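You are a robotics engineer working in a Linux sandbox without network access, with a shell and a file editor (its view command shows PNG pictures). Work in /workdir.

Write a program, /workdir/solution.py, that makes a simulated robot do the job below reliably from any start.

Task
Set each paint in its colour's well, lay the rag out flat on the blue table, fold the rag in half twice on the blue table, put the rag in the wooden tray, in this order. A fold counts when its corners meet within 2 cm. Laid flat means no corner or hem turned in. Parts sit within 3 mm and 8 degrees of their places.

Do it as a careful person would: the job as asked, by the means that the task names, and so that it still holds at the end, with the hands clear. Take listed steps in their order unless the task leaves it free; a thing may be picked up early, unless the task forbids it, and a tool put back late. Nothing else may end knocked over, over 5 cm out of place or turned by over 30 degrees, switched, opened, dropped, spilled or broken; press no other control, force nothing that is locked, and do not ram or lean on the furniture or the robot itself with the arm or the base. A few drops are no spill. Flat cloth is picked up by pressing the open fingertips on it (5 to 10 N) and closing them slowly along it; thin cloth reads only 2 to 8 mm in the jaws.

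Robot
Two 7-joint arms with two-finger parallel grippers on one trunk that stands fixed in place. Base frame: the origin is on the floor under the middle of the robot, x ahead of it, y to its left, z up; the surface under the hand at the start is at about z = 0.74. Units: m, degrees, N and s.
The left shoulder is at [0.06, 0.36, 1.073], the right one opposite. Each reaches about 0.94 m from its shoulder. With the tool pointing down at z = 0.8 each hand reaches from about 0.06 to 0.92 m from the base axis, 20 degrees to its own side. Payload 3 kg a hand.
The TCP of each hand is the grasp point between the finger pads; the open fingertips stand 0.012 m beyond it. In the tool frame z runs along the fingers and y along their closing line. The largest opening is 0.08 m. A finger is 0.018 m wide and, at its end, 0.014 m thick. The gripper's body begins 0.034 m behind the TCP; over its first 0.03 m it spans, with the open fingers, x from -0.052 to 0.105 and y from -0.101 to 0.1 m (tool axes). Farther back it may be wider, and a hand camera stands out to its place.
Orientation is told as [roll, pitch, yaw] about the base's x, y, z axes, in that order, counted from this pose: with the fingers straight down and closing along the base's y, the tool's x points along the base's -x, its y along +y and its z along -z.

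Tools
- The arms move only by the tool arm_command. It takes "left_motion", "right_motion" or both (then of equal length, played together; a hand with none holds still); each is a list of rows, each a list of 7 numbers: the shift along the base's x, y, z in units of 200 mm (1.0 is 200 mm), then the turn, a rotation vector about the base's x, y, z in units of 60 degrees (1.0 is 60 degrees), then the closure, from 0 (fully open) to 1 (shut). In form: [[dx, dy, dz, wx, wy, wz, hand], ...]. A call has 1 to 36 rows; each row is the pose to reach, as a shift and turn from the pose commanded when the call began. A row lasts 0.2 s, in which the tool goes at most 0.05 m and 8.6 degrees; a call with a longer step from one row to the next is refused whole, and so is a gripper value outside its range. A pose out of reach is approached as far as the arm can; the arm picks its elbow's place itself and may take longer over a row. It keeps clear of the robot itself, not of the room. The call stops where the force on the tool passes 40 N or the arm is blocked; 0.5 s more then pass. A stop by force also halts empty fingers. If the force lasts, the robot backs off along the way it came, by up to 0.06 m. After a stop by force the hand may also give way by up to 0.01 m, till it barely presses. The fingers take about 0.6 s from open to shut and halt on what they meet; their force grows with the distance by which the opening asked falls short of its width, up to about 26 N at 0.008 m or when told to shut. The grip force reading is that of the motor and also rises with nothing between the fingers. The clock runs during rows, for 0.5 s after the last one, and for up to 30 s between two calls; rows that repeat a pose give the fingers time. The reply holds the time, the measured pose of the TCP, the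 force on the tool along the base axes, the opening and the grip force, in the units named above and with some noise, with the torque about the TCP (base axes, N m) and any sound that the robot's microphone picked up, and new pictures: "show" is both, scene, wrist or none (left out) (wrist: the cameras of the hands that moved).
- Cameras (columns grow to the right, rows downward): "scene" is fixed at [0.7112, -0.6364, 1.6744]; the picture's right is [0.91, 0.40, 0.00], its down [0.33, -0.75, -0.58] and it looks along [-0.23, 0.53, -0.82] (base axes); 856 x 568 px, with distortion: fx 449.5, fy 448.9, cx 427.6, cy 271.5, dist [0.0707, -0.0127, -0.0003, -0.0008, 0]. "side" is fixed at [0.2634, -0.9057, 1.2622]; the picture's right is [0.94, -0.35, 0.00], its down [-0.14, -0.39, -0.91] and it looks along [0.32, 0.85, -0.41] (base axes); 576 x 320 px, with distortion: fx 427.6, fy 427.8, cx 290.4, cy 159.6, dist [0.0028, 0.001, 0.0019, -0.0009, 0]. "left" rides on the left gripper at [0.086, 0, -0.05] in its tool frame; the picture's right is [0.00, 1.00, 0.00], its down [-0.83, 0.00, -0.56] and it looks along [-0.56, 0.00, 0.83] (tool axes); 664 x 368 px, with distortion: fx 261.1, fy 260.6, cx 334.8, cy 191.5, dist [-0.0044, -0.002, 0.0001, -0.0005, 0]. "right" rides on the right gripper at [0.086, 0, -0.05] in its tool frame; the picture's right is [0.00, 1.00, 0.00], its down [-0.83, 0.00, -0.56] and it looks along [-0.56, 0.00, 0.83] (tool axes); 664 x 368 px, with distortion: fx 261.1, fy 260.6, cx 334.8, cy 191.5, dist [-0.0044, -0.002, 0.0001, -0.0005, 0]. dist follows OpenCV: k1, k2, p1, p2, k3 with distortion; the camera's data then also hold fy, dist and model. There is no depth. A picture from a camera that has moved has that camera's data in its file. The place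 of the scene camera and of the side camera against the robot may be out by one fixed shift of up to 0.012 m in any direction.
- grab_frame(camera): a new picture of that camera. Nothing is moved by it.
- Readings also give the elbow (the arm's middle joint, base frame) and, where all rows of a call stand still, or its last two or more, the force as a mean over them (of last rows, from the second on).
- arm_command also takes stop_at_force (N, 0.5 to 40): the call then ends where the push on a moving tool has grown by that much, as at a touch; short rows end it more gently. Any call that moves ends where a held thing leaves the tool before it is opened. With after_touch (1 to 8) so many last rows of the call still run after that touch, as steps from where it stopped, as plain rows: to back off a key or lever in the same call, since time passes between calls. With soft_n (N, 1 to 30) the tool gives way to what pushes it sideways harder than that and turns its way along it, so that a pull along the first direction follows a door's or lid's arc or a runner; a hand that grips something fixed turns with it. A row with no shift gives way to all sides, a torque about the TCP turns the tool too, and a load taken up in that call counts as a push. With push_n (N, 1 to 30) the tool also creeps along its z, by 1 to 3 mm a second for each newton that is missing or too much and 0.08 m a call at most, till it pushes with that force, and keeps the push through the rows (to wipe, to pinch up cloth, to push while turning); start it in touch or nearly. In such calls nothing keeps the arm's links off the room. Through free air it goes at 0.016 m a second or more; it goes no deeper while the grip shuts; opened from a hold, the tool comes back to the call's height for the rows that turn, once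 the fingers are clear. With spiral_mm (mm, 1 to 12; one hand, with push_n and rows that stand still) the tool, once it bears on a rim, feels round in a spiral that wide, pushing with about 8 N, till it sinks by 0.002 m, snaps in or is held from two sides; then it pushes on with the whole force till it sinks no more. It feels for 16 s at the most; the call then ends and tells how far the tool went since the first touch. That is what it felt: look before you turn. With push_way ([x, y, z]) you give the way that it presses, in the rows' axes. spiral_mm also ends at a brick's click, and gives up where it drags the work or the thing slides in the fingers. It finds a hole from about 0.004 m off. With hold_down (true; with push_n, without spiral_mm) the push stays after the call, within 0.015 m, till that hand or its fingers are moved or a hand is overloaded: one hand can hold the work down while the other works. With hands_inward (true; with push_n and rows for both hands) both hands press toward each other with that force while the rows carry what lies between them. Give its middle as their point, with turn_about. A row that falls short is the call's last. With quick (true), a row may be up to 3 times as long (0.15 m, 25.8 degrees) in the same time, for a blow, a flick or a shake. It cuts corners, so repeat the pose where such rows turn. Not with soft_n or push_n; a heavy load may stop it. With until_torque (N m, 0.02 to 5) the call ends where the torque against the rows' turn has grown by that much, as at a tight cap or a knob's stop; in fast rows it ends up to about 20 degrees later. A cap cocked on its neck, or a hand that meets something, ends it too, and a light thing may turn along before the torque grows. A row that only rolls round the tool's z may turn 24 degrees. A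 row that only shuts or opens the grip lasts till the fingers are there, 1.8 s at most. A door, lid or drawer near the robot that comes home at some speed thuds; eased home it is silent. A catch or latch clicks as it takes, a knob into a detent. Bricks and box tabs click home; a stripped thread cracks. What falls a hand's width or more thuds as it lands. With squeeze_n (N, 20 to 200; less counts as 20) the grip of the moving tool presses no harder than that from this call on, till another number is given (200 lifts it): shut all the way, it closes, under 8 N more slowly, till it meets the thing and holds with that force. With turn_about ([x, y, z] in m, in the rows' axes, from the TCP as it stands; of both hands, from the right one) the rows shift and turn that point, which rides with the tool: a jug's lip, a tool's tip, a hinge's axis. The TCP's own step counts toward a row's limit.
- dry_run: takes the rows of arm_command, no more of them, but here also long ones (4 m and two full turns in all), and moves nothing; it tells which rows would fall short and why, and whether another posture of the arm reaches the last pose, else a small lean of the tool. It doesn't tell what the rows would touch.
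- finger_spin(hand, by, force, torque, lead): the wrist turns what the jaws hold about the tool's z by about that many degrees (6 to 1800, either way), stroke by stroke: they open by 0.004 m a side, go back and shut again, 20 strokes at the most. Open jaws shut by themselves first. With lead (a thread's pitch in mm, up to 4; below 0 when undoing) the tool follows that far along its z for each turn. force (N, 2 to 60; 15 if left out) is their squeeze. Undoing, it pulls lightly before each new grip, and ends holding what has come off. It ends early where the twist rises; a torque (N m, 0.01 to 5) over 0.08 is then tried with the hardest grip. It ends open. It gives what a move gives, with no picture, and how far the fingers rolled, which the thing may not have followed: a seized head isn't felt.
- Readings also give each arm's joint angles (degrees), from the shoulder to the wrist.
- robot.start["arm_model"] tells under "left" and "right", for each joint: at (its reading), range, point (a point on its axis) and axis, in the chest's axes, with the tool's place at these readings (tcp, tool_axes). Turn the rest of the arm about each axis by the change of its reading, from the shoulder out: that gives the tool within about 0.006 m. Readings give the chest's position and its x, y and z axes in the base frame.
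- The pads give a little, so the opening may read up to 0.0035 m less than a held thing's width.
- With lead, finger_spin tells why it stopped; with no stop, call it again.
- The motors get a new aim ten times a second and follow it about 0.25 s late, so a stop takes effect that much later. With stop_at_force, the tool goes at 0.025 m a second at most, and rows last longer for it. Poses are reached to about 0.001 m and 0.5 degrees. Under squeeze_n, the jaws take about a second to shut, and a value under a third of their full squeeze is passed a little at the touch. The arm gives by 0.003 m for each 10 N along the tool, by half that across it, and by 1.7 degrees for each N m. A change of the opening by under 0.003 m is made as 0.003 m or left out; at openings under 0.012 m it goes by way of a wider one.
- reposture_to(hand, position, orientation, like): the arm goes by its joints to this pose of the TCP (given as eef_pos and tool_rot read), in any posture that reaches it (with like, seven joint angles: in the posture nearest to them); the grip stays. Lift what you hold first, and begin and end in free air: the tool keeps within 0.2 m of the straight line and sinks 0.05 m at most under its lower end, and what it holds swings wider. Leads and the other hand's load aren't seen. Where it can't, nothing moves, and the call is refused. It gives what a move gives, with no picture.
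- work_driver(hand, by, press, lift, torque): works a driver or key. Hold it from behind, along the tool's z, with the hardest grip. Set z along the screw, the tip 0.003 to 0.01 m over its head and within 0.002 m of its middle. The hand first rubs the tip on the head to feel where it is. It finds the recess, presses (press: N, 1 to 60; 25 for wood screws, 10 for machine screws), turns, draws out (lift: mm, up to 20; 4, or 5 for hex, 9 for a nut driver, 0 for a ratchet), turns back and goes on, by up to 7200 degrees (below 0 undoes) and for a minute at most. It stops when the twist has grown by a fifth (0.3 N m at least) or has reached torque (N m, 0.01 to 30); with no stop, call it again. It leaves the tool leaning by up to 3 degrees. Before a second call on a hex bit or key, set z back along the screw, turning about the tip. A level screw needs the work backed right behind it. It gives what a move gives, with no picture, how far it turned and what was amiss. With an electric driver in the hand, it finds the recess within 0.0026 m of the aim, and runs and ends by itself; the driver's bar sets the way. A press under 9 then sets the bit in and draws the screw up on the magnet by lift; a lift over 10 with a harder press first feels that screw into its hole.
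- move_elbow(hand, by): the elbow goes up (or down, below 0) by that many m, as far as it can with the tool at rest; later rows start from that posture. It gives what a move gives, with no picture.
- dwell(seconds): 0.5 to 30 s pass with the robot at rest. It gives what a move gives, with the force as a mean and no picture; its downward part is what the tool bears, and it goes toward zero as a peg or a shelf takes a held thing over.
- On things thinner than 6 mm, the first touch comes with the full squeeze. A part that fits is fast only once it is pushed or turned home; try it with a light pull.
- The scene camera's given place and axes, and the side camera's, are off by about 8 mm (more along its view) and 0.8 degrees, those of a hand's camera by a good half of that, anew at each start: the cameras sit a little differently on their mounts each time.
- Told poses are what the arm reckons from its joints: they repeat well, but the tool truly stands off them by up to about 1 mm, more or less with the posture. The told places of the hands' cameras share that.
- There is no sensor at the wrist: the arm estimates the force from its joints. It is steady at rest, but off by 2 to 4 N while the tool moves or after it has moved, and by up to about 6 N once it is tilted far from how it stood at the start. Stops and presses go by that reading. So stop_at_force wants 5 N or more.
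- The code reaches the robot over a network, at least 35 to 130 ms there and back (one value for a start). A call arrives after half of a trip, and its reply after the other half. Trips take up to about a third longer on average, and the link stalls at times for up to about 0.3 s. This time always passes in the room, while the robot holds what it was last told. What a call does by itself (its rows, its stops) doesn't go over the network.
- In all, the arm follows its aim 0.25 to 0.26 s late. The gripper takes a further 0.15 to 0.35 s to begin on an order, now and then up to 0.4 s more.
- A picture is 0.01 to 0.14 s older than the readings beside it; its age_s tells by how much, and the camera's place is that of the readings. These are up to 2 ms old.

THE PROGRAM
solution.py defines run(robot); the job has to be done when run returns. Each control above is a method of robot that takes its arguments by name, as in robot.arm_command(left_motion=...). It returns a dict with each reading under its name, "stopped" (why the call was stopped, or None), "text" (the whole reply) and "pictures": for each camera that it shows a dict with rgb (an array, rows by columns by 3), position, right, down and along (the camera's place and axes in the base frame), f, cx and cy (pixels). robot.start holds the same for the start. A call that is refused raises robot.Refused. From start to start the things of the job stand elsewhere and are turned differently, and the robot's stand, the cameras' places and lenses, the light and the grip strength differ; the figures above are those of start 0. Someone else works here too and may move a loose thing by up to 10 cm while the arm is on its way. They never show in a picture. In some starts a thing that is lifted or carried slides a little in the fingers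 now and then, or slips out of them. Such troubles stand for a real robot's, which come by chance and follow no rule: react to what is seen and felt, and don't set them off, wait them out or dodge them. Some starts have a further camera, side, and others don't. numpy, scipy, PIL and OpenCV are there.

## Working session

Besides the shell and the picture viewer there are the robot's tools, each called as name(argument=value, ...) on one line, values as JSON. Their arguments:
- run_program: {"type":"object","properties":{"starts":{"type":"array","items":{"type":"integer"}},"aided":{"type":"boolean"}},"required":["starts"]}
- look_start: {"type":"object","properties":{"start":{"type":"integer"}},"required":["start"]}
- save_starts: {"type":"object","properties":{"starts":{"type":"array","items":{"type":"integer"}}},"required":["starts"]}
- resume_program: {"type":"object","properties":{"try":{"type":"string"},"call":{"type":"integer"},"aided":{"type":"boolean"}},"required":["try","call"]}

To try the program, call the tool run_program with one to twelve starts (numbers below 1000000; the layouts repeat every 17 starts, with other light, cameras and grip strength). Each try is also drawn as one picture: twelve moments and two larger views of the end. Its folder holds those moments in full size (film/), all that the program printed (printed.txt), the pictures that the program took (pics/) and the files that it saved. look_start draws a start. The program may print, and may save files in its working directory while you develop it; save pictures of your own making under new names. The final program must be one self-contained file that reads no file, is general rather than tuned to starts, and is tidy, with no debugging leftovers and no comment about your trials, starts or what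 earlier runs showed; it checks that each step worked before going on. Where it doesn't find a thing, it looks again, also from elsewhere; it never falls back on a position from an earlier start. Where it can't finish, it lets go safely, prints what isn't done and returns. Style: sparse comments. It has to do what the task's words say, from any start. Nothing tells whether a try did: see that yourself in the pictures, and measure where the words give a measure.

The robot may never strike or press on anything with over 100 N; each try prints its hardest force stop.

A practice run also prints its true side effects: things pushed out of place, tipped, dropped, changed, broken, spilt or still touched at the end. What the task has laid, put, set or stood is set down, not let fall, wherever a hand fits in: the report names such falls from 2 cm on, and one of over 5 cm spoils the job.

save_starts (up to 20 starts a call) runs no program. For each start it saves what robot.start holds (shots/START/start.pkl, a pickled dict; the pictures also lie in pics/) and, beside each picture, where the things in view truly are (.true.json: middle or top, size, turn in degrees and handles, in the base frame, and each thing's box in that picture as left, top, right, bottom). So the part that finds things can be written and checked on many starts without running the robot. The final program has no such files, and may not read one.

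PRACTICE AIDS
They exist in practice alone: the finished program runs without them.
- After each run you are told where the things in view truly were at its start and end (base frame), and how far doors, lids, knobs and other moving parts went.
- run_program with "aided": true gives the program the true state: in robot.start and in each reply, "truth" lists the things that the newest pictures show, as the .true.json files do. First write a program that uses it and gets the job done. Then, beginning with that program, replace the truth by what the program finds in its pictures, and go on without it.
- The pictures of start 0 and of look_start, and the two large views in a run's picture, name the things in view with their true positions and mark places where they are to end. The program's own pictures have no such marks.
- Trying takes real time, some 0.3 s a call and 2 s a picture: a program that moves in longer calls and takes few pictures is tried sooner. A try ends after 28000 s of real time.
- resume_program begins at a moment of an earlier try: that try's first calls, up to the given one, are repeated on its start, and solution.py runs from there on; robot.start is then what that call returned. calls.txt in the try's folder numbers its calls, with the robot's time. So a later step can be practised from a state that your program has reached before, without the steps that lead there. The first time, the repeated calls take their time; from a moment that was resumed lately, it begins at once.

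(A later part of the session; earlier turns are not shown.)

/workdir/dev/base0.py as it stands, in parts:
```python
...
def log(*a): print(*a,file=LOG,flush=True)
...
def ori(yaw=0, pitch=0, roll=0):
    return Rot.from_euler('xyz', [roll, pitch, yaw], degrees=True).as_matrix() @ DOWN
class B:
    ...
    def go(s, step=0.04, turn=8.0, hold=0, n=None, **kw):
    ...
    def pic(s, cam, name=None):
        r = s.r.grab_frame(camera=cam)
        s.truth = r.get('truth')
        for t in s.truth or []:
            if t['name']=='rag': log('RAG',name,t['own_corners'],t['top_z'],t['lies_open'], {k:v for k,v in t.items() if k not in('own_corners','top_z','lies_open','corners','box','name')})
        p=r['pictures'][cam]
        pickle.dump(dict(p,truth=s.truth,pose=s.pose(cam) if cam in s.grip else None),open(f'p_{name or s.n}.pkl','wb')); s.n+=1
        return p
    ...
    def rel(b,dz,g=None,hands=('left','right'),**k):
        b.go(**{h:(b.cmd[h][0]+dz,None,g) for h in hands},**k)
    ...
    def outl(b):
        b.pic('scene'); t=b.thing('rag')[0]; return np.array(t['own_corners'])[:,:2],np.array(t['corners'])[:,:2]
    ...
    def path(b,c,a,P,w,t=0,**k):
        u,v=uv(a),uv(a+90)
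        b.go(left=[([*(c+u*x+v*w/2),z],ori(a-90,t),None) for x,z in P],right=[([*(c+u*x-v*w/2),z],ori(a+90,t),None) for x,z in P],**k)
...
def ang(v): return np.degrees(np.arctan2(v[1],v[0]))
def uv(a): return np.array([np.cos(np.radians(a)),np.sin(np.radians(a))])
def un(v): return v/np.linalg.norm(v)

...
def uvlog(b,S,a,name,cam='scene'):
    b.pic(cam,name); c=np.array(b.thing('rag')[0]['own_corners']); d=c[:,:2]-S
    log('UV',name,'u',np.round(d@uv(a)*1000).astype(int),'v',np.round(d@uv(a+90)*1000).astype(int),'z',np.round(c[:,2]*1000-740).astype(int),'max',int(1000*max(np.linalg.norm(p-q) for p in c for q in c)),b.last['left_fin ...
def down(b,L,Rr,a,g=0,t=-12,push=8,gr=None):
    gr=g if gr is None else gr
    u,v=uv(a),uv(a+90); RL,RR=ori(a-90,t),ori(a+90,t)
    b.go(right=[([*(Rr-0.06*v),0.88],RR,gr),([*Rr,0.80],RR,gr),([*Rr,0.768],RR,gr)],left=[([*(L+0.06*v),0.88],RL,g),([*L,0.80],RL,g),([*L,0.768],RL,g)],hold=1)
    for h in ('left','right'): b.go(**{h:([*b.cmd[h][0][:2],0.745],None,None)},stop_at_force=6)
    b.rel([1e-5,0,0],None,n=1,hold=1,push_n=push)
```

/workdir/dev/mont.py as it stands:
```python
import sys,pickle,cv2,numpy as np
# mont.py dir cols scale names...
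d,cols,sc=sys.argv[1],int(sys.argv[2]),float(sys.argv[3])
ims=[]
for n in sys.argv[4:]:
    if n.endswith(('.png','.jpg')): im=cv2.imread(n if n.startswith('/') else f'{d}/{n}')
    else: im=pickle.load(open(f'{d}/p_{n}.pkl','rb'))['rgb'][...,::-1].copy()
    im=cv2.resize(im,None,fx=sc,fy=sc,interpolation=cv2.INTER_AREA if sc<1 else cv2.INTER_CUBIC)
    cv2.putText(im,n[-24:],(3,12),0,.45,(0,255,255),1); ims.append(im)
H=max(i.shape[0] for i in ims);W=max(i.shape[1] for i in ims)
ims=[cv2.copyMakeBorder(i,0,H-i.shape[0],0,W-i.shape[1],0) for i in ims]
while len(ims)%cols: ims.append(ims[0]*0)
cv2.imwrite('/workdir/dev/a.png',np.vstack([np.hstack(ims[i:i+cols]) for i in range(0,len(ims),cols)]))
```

View /workdir/dev/a.png

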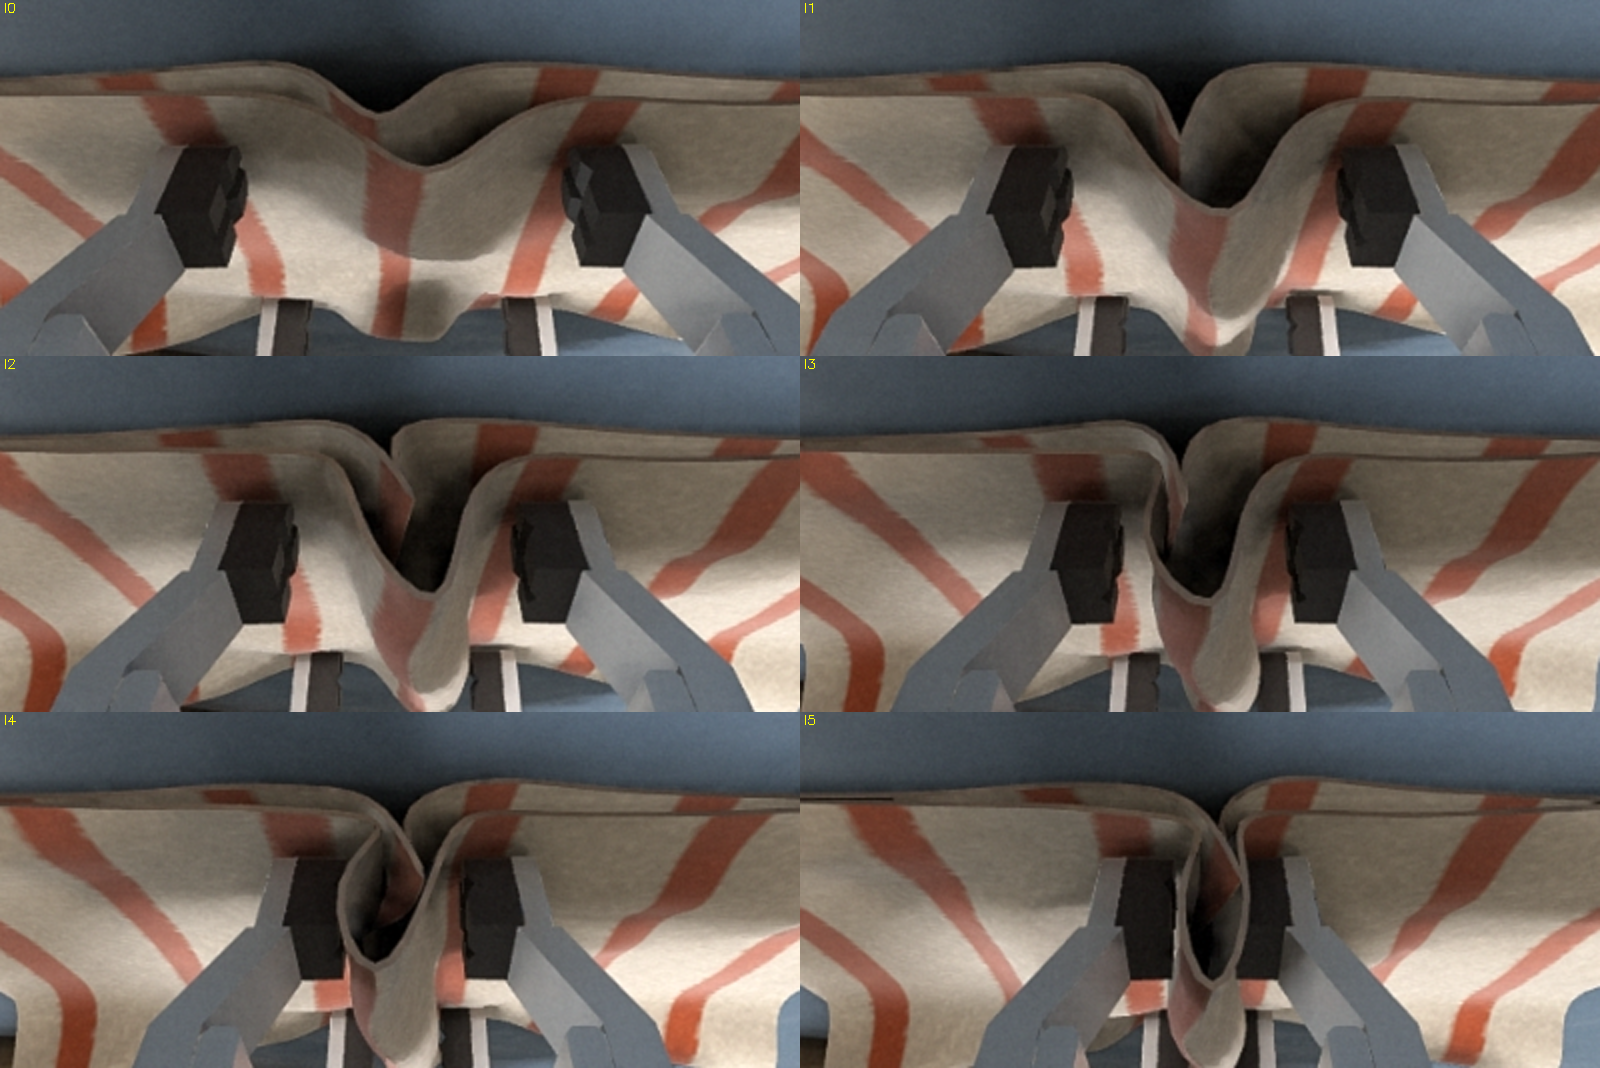

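```bash
cd /workdir; cat > dev/e25.py <<'EOF'
def run(robot):
    b=B(robot); c,o=b.outl()
    S=c.mean(0); u=un(c[0]+c[3]-c[1]-c[2]); a=ang(u); v=uv(a+90)
    W=np.sort((S-o)@v)[2:].mean()
    L=S-0.018*v; Rr=S-(W-0.016)*v; w=np.linalg.norm(L-Rr); m=(L+Rr)/2
    down(b,L,Rr,a)
    b.rel([1e-5,0,0],0.58,n=8,push_n=8); uvlog(b,S,a,'c')
    b.rel([0,0,0.007],None,n=1); uvlog(b,S,a,'c2'); b.pic('left','l0'); b.pic('right','r0')
    b.rel([0,0,0],1,n=1,hold=2,squeeze_n=26); uvlog(b,S,a,'d');b.pic('left','l1'); b.pic('right','r1')
    b.path(m,a,[(0,0.83),(0,0.93)],w,-12,step=0.02,hold=3); uvlog(b,S,a,'e')
    th=0; c0=np.array([0.54,0.08])
    for aa in np.linspace(a,th,3)[1:]: b.path(c0,aa,[(-0.10,0.93)],w,-12)
    b.path(c0,th,[(-0.12,0.91)],w,-12,hold=3); uvlog(b,c0,th,'f')
    b.path(c0,th,[(-0.12,0.885),(-0.04,0.865),(0.02,0.84),(0.06,0.805),(0.08,0.772)],w,-12,step=0.02,hold=1); b.pic('left','h1');b.pic('right','h2');uvlog(b,c0,th,'g')
    b.go(left=(None,None,0.3),right=(None,None,0.3),n=1,hold=1)
    b.rel([0,0,.06],step=0.02);b.rel([0,0,.06]);b.pic('left','l4');b.pic('right','l5');uvlog(b,c0,th,'h')
EOF
cat dev/base0.py dev/e25.py > solution.py
```

```text
(no output)
```

resume_program(try="025_start10", call=109, aided=true)

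```text
start 10: the program ran to its end; ended at 215 s after 31 calls; force stops 0; side effects: cloth tray was pushed out of place; picture: runs/028_start10/film.png
truly, at the start (base frame, m): enamel palette middle [0.577, 0.557, 0.745], turned 84.0 degrees; paint pan middle [0.419, 0.531, 0.751], turned -83.0 degrees; paint pan middle [0.43, 0.439, 0.751], turned -78.0 degrees; paint pan middle [0.408, 0.623, 0.751], turned -88.0 degrees; paint pan middle [0.414, 0.577, 0.751], turned -78.0 degrees; paint pan middle [0.425, 0.485, 0.751], turned -88.0 degrees; rag middle [0.567, 0.244, 0.75], its own corners [[0.426, 0.344, 0.741], [0.429, 0.17, 0.744], [0.714, 0.123, 0.741], [0.704, 0.335, 0.741]], 59% lying open; blue table top [0.695, 0.24, 0.74], turned 90.0 degrees; cloth tray top [0.636, -0.047, 0.745], turned -86.0 degrees; wooden tray middle [0.636, -0.047, 0.755], turned -86.0 degrees; grey paint tray middle [0.419, 0.531, 0.745], turned -83.0 degrees
truly, at the end (base frame, m): enamel palette middle [0.577, 0.557, 0.745], turned 84.0 degrees; paint pan middle [0.43, 0.439, 0.751], turned -78.0 degrees; paint pan middle [0.408, 0.623, 0.751], turned -88.0 degrees; paint pan middle [0.414, 0.577, 0.751], turned -78.0 degrees; rag middle [0.578, 0.088, 0.746], its own corners [[0.535, 0.181, 0.741], [0.502, 0.163, 0.746], [0.497, 0.167, 0.742], [0.521, 0.157, 0.741]], 28% lying open; blue table top [0.695, 0.24, 0.74], turned 90.0 degrees; cloth tray top [0.644, -0.302, 0.745], turned -90.0 degrees; wooden tray middle [0.644, -0.302, 0.755], turned -90.0 degrees
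```

```bash
cd /workdir; grep UV runs/028*/log.txt; python3 dev/mont.py runs/028_start10 4 0.75 l0 r0 l1 r1 h1 h2 l4 l5
```

```text
UV c u [ 141 -130 -140  133] v [ 2 -3 -2  1] z [6 4 1 4] max 280 0.033 0.0326
UV c2 u [ 141 -130 -140  133] v [ 1 -3 -2  1] z [6 4 1 4] max 281 0.0326 0.0323
UV d u [ 127 -117 -127  126] v [8 5 6 5] z [2 3 1 1] max 253 0.0048 0.0102
UV e u [18 -4  0  6] v [ -4  -1   1 -28] z [51 50 38 50] max 31 0.0042 0.0096
UV f u [-107 -129 -125 -117] v [68 69 72 44] z [31 29 18 30] max 31 0.0042 0.0099
UV g u [ -5 -37 -43 -19] v [100  82  85  76] z [1 6 2 1] max 40 0.0045 0.0099
UV h u [ -5 -38 -43 -19] v [101  83  87  77] z [1 6 2 1] max 40 0.0563 0.0563
```

View /workdir/dev/a.png

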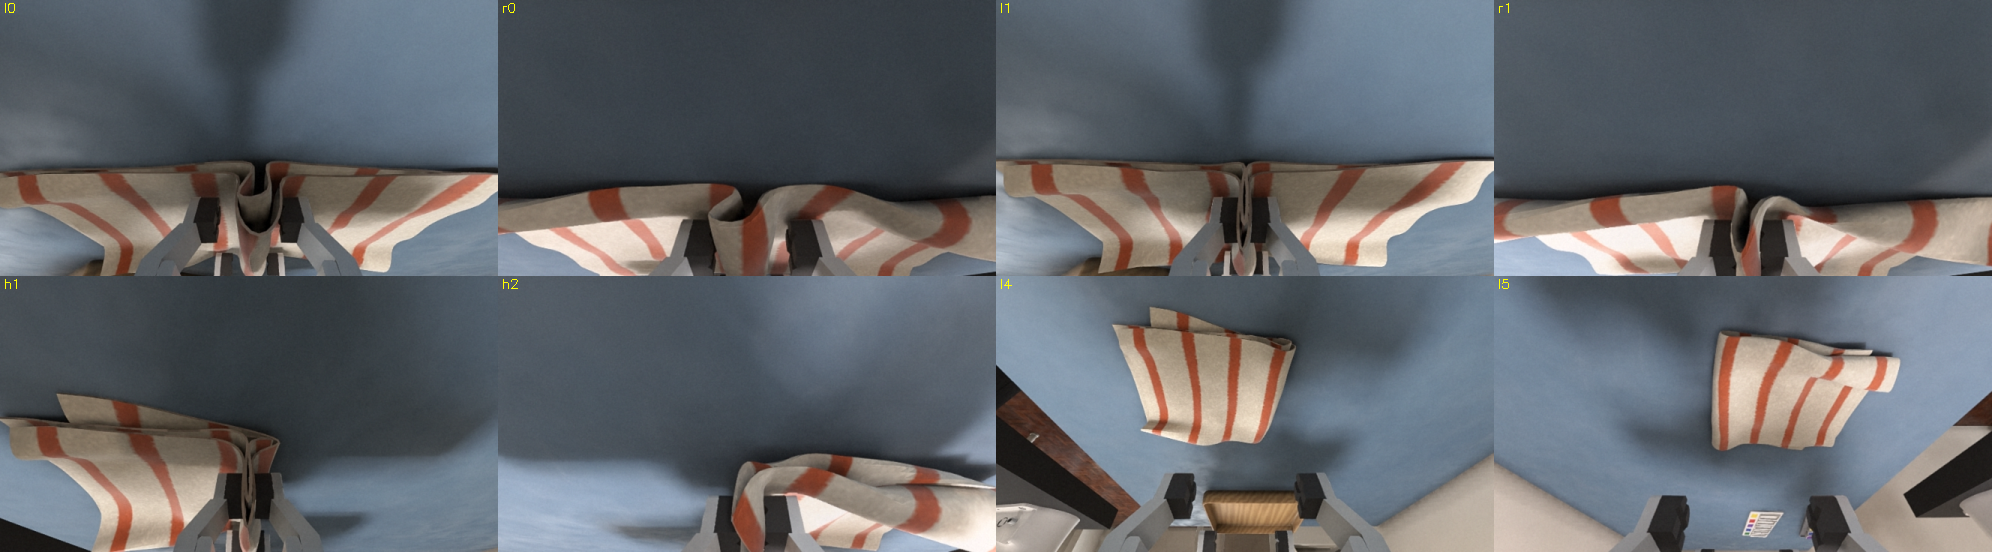

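```bash
cd /workdir; python3 - <<'EOF'
import pickle,cv2,numpy as np
def cr(d,n,x0,y0,x1,y1,s):
    im=pickle.load(open(f'runs/{d}_start10/p_{n}.pkl','rb'))['rgb'][y0:y1,x0:x1,::-1].copy()
    return cv2.resize(im,(900,600),interpolation=cv2.INTER_CUBIC)
a=[cr('025','l4',170,40,380,180,4),cr('025','l5',290,30,530,190,4),cr('025','h1',200,190,440,350,4),cr('025','h2',260,200,500,360,4),cr('025','l6',280,270,490,410,4),cr('025','m1',220,200,460,360,4)]
cv2.imwrite('dev/a.png',np.vstack([np.hstack(a[i:i+2]) for i in (0,2,4)]))
EOF
```

```text
(no output)
```

View /workdir/dev/a.png

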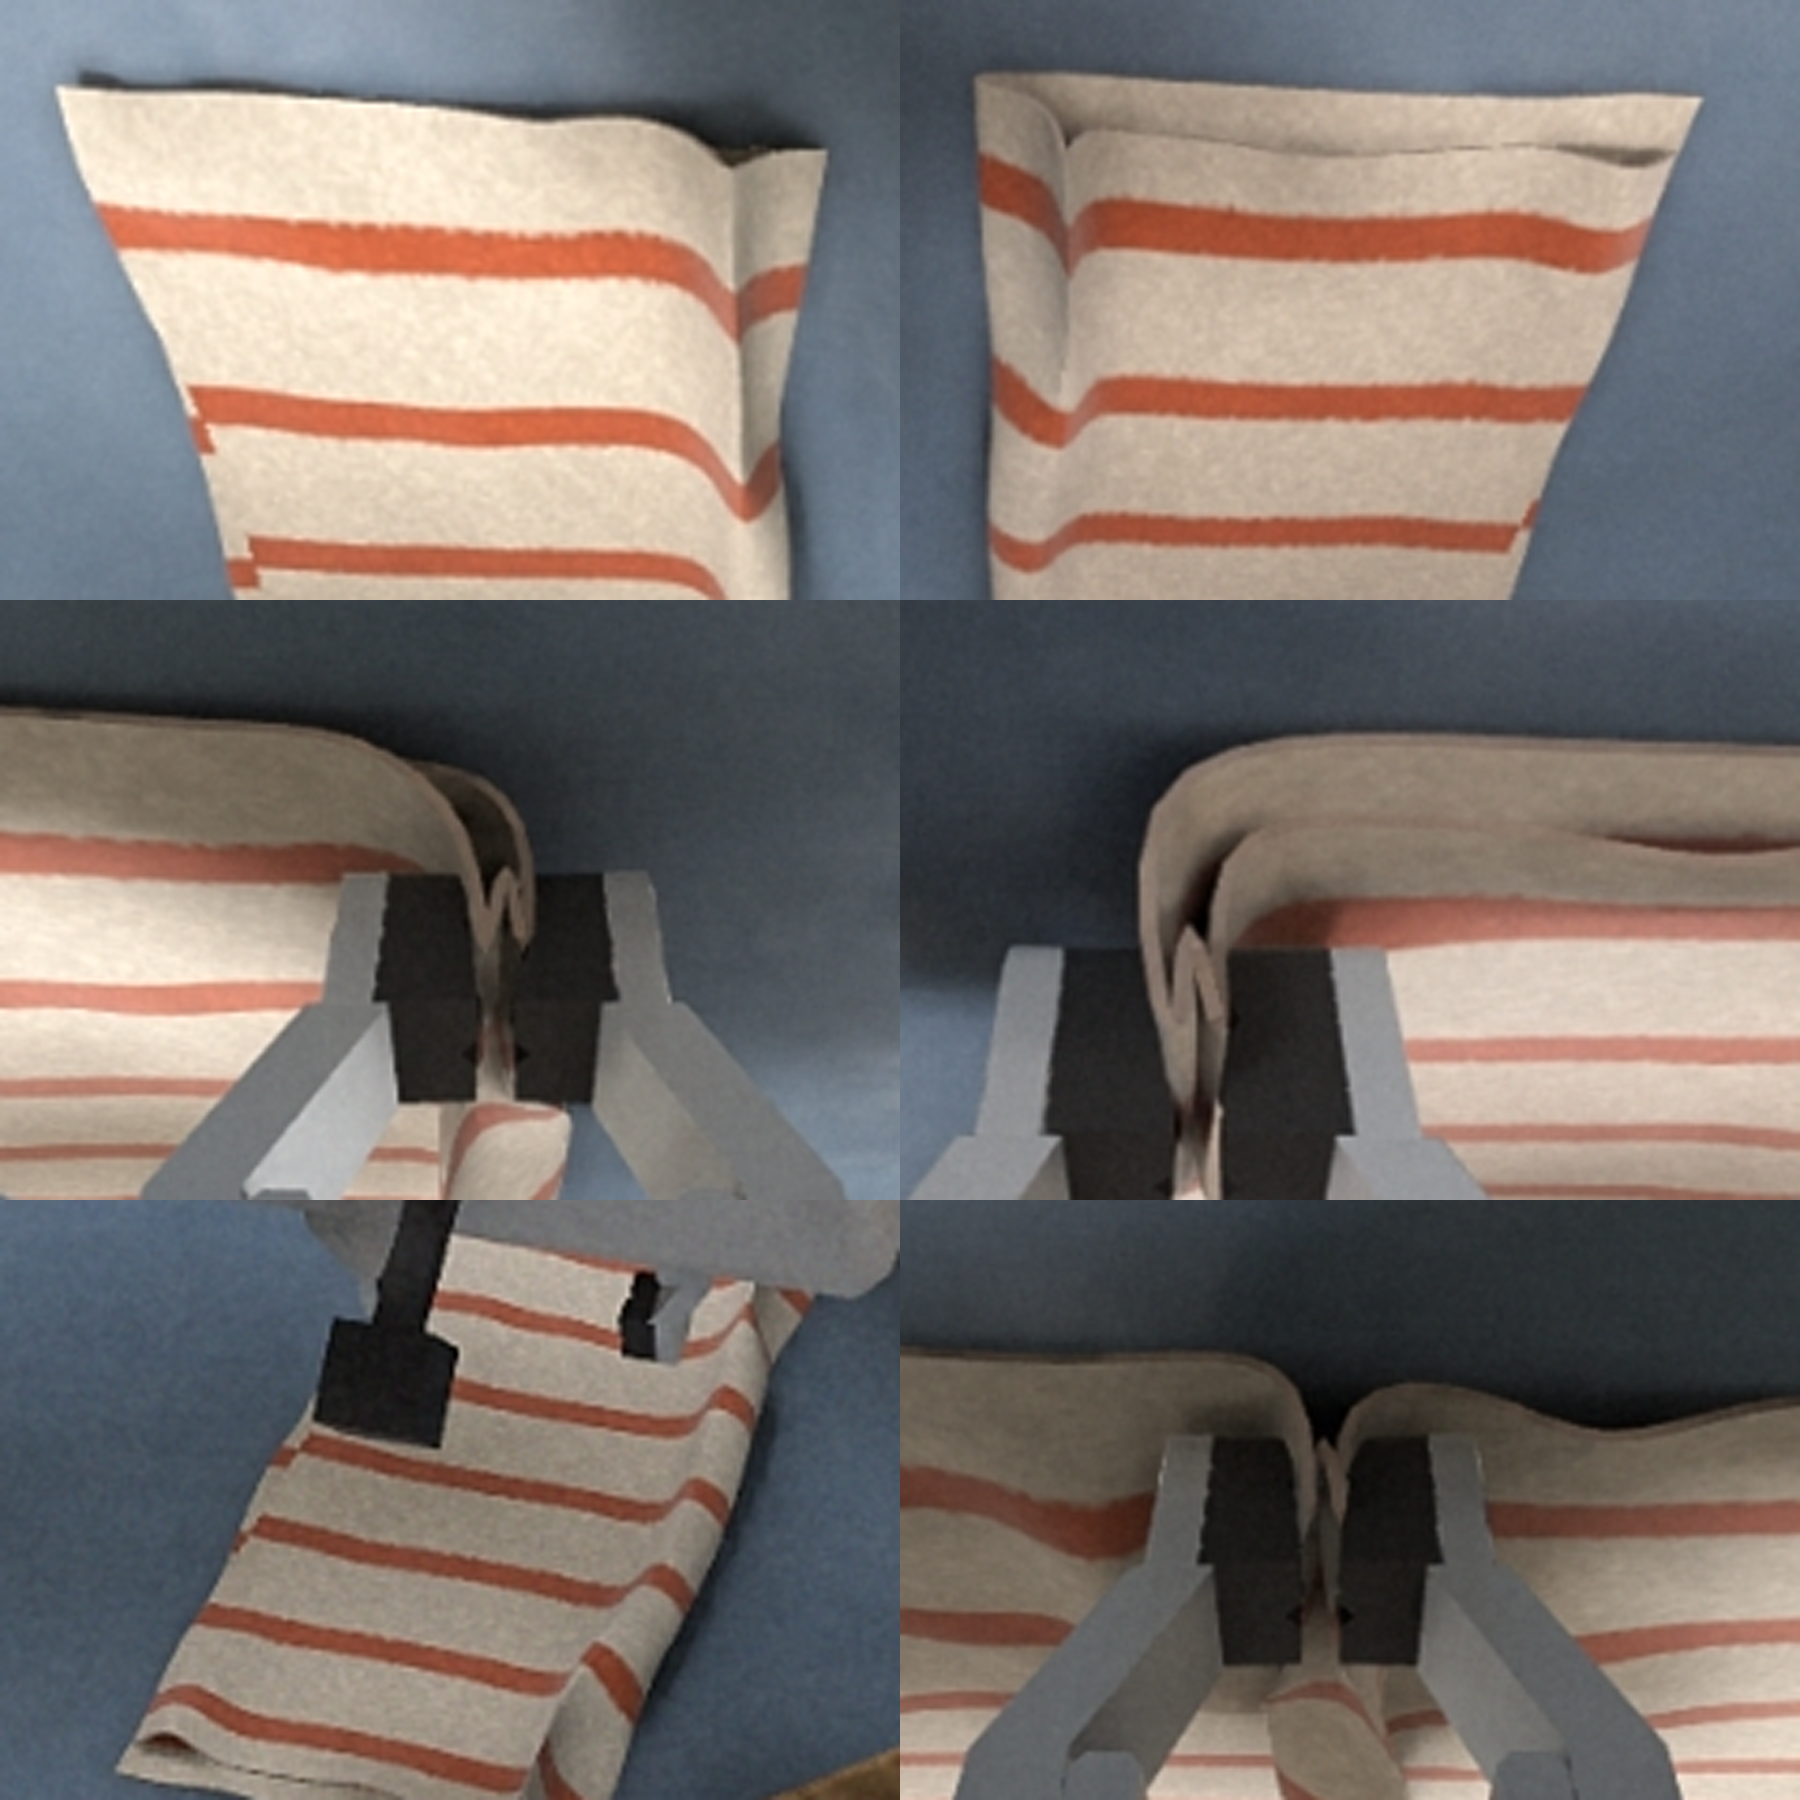

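```bash
cd /workdir
cat >> dev/base0.py <<'EOF'

def midfold(b,L,Rr,a,th,c0,op,stop,n,lift=0.007,top=0.93,t=-12,P=None,end=0.77):
    w=np.linalg.norm(L-Rr); m=(L+Rr)/2; g=1-op/0.08
    down(b,L,Rr,a,g,t)
    b.rel([1e-5,0,0],1-stop/0.08,n=max(2,int((op-stop)/0.0055)),push_n=8); uvlog(b,m,a,n+'c')
    b.rel([0,0,lift],None,n=1); b.pic('left',n+'l0'); b.pic('right',n+'r0')
    b.rel([0,0,0],1,n=1,hold=2,squeeze_n=26); uvlog(b,m,a,n+'d');b.pic('left',n+'l1'); b.pic('right',n+'r1')
    b.path(m,a,[(0,0.83),(0,top)],w,t,step=0.025,hold=1)
    for aa in np.linspace(a,th,3)[1:]: b.path(c0,aa,[(-0.10,top)],w,t)
    b.path(c0,th,[(-0.12,top-0.02)],w,t,hold=3); uvlog(b,c0,th,n+'f')
    b.path(c0,th,P or [(-0.12,0.885),(-0.04,0.865),(0.02,0.84),(0.06,0.805),(0.08,end)],w,t,step=0.025,hold=1); b.pic('left',n+'h1');b.pic('right',n+'h2');uvlog(b,c0,th,n+'g')
    b.go(left=(None,None,0.3),right=(None,None,0.3),n=1,hold=1)
    b.rel([0,0,.06],step=0.02);b.rel([0,0,.06]);b.pic('left',n+'l4');b.pic('right',n+'l5');uvlog(b,c0,th,n+'h')
def fold1(b,op=0.06,stop=0.026,du=0,th=-45,c0=(0.56,0.05),inset=0.016,**k):
    c,o=b.outl()
    A=(c[0]+c[3])/2; Bb=(c[1]+c[2])/2; v=un(A-Bb); a=ang(v)-90; u=uv(a)
    L=A-inset*v+du*u; Rr=Bb+inset*v+du*u
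    b.go(left=([*(L+0.06*v),0.92],ori(a-90,-12),0),right=([*(Rr-0.06*v),0.92],ori(a+90,-12),0))
    midfold(b,L,Rr,a,th,np.array(c0),op,stop,'A',**k)
def fold2(b,op=0.08,stop=0.034,du=-0.01,th=0,c0=(0.54,0.08),i1=0.018,i2=0.016,**k):
    c,o=b.outl()
    S=c.mean(0); u=un(c[0]+c[3]-c[1]-c[2]); a=ang(u); v=uv(a+90)
    W=np.sort((S-o)@v)[2:].mean(); log('W',W)
    L=S-i1*v+du*u; Rr=S-(W-i2)*v+du*u
    b.go(left=([*(L+0.10*v),0.92],ori(a-90,-12),0),right=([*(Rr-0.10*v),0.92],ori(a+90,-12),0))
    midfold(b,L,Rr,a,th,np.array(c0),op,stop,'B',**k)
EOF
cat > dev/e26.py <<'EOF'
def run(robot):
    b=B(robot); fold1(b,du=-0.003); fold2(b)
EOF
cat dev/base0.py dev/e26.py > solution.py
```

```text
(no output)
```

resume_program(try="008_start10", call=83, aided=true)

```text
start 10: the program ran to its end; ended at 215 s after 60 calls; force stops 0; side effects: cloth tray was pushed out of place; picture: runs/029_start10/film.png
truly, at the start (base frame, m): enamel palette middle [0.577, 0.557, 0.745], turned 84.0 degrees; paint pan middle [0.419, 0.531, 0.751], turned -83.0 degrees; paint pan middle [0.43, 0.439, 0.751], turned -78.0 degrees; paint pan middle [0.408, 0.623, 0.751], turned -88.0 degrees; paint pan middle [0.414, 0.577, 0.751], turned -78.0 degrees; paint pan middle [0.425, 0.485, 0.751], turned -88.0 degrees; rag middle [0.567, 0.244, 0.75], its own corners [[0.426, 0.344, 0.741], [0.429, 0.17, 0.744], [0.714, 0.123, 0.741], [0.704, 0.335, 0.741]], 59% lying open; blue table top [0.695, 0.24, 0.74], turned 90.0 degrees; cloth tray top [0.636, -0.047, 0.745], turned -86.0 degrees; wooden tray middle [0.636, -0.047, 0.755], turned -86.0 degrees; grey paint tray middle [0.419, 0.531, 0.745], turned -83.0 degrees
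truly, at the end (base frame, m): enamel palette middle [0.577, 0.557, 0.745], turned 84.0 degrees; paint pan middle [0.419, 0.531, 0.751], turned -83.0 degrees; paint pan middle [0.43, 0.439, 0.751], turned -78.0 degrees; paint pan middle [0.408, 0.623, 0.751], turned -88.0 degrees; paint pan middle [0.414, 0.577, 0.751], turned -78.0 degrees; paint pan middle [0.425, 0.485, 0.751], turned -88.0 degrees; rag middle [0.572, 0.092, 0.745], its own corners [[0.514, 0.165, 0.741], [0.503, 0.156, 0.749], [0.508, 0.191, 0.741], [0.5, 0.142, 0.741]], 29% lying open; blue table top [0.695, 0.24, 0.74], turned 90.0 degrees; cloth tray top [0.644, -0.302, 0.745], turned -90.0 degrees; wooden tray middle [0.644, -0.302, 0.755], turned -90.0 degrees
```

```bash
cd /workdir; grep -E '^(UV|W)' runs/029*/log.txt; python3 dev/mont.py runs/029_start10 4 0.75 Al0 Ar0 Al1 Ar1 Ah1 Ah2 Al4 Al5 Bl0 Br0 Bl1 Br1 Bh1 Bh2 Bl4 Bl5
```

```text
UV Ac u [-125 -133  141  153] v [ 164 -150 -166  154] z [8 1 1 1] max 424 0.025 0.0253
UV Ad u [-137 -122  153  135] v [ 156 -158 -151  165] z [7 1 1 1] max 422 0.0026 0.0026
UV Af u [-115 -124 -103 -107] v [ 153 -158 -151  162] z [14 36  1 12] max 321 0.0026 0.0026
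UV Ag u [-56 -35 -25 -53] v [ 155 -156 -146  166] z [10 16  1  3] max 323 0.0026 0.0026
UV Ah u [-56 -35 -25 -53] v [ 155 -156 -146  166] z [10 16  1  2] max 322 0.0557 0.0557
W 0.13655147546415114
UV Bc u [ 140 -129 -123  152] v [68 73 77 66] z [11  8  1  5] max 281 0.0339 0.0342
UV Bd u [ 125 -121 -118  146] v [77 68 73 70] z [10  6  1  5] max 266 0.0045 0.0048
UV Bf u [-124 -137 -113 -128] v [73 66 85 68] z [26 30 31  2] max 36 0.0038 0.0048
UV Bg u [-27 -39 -34 -41] v [ 84  74 109  60] z [1 8 1 1] max 49 0.0042 0.0051
UV Bh u [-26 -37 -32 -40] v [ 85  76 111  62] z [1 9 1 1] max 49 0.056 0.056
```

View /workdir/dev/a.png

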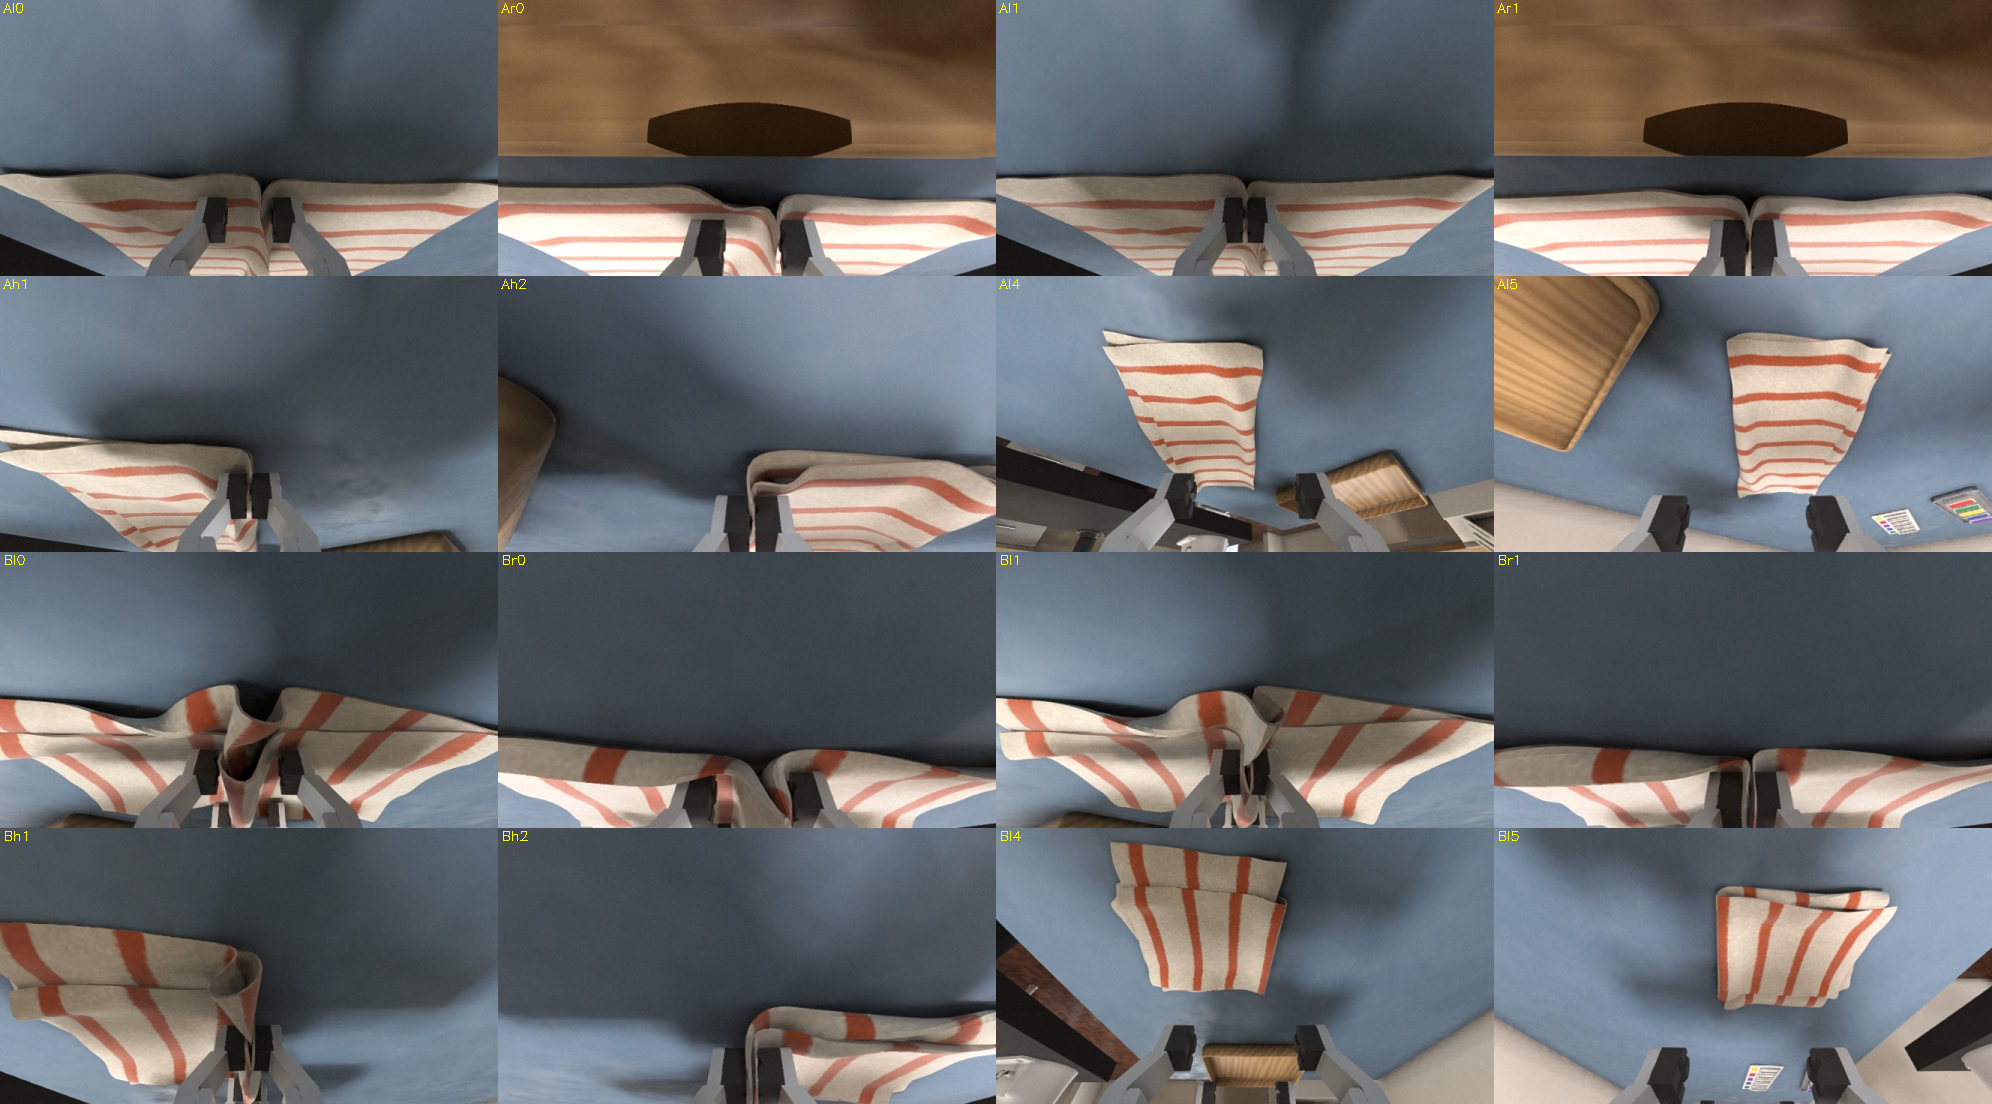

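```bash
cd /workdir; cat > dev/rect.py <<'EOF'
import pickle,cv2,numpy as np,sys
def proj(p,P):
    d=P-np.array(p['position']); R=np.array([p['right'],p['down'],p['along']]); c=d@R.T
    x,y=c[...,0]/c[...,2],c[...,1]/c[...,2]; k=p['dist']; r=x*x+y*y; f=1+k[0]*r+k[1]*r*r
    return np.stack([(x*f+2*k[2]*x*y+k[3]*(r+2*x*x))*p['f']+p['cx'],(y*f+k[2]*(r+2*y*y)+2*k[3]*x*y)*p['fy']+p['cy']],-1)
def top(p,c,half=0.2,res=0.0005,z=0.742,a=0):
    g=np.arange(-half,half,res); X,Y=np.meshgrid(-g,-g,indexing='ij'); a=np.radians(a)
    P=np.stack([c[0]+X*np.cos(a)-Y*np.sin(a),c[1]+X*np.sin(a)+Y*np.cos(a),X*0+z],-1)
    return cv2.remap(p['rgb'],proj(p,P).astype(np.float32),None,cv2.INTER_CUBIC)[...,::-1].copy()
def load(r,n): 
    import glob; return pickle.load(open(glob.glob(f'/workdir/runs/{r}_start*/p_{n}.pkl')[0],'rb'))
EOF
ls runs/008_start10/*.pkl; python3 - <<'EOF'
import sys; sys.path.insert(0,'dev')
from rect import *
for r,n in (('024','fold'),('026','l6'),('028','h'),('029','Bh'),('029','Ah'),('025','l6'),('015','f1')):
    p=load(r,n); t=[t for t in p['truth'] if t['name']=='rag'][0]; print(r,n,t['own_corners'],t['corners'])
EOF
```

```text
runs/008_start10/p_0.pkl
runs/008_start10/p_11.pkl
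runs/008_start10/p_fa.pkl
runs/008_start10/p_fb.pkl
runs/008_start10/p_fc.pkl
runs/008_start10/p_fd.pkl
runs/008_start10/p_flat.pkl
runs/008_start10/p_fold.pkl
runs/008_start10/p_g1.pkl
runs/008_start10/p_g2.pkl
runs/008_start10/p_h1.pkl
runs/008_start10/p_h2.pkl
runs/008_start10/p_l1.pkl
runs/008_start10/p_l2.pkl
runs/008_start10/p_l3.pkl
runs/008_start10/p_l4.pkl
runs/008_start10/p_l5.pkl
024 fold [[0.561, 0.121, 0.743], [0.545, 0.089, 0.75], [0.542, 0.097, 0.746], [0.535, 0.093, 0.741]] [[0.561, 0.121, 0.743], [0.535, -0.058, 0.748], [0.686, -0.056, 0.741], [0.693, 0.096, 0.753]]
026 l6 [[0.515, 0.169, 0.741], [0.497, 0.156, 0.746], [0.477, 0.143, 0.743], [0.486, 0.136, 0.741]] [[0.482, 0.003, 0.752], [0.639, 0.0, 0.741], [0.651, 0.15, 0.75], [0.477, 0.143, 0.743]]
028 h [[0.535, 0.181, 0.741], [0.502, 0.163, 0.746], [0.497, 0.167, 0.742], [0.521, 0.157, 0.741]] [[0.481, 0.026, 0.748], [0.642, 0.004, 0.741], [0.666, 0.15, 0.75], [0.497, 0.167, 0.742]]
029 Bh [[0.514, 0.165, 0.741], [0.503, 0.156, 0.749], [0.508, 0.191, 0.741], [0.5, 0.142, 0.741]] [[0.489, 0.021, 0.75], [0.644, 0.009, 0.756], [0.652, 0.18, 0.751], [0.508, 0.191, 0.741]]
029 Ah [[0.63, 0.199, 0.75], [0.425, -0.035, 0.756], [0.439, -0.035, 0.741], [0.64, 0.205, 0.742]] [[0.424, -0.027, 0.756], [0.516, -0.131, 0.751], [0.735, 0.093, 0.755], [0.64, 0.205, 0.742]]
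025 l6 [[0.647, 0.174, 0.747], [0.424, -0.049, 0.744], [0.416, -0.054, 0.741], [0.643, 0.168, 0.744]] [[0.416, -0.054, 0.741], [0.514, -0.157, 0.741], [0.739, 0.064, 0.742], [0.647, 0.174, 0.747]]
015 f1 [[0.742, 0.108, 0.752], [0.432, 0.078, 0.744], [0.427, 0.097, 0.747], [0.745, 0.097, 0.742]] [[0.427, 0.097, 0.747], [0.425, -0.06, 0.741], [0.74, -0.048, 0.747], [0.742, 0.108, 0.752]]
```

```bash
cd /workdir; python3 - <<'EOF'
import sys; sys.path.insert(0,'dev')
from rect import *
a=top(load('008','flat'),(0.565,0.03),res=0.0004)
b=top(load('024','fold'),(0.61,0.03),half=0.1,res=0.0002,z=0.748)
cv2.imwrite('dev/a.png',np.hstack([a,b]))
EOF
```

```text
(no output)
```

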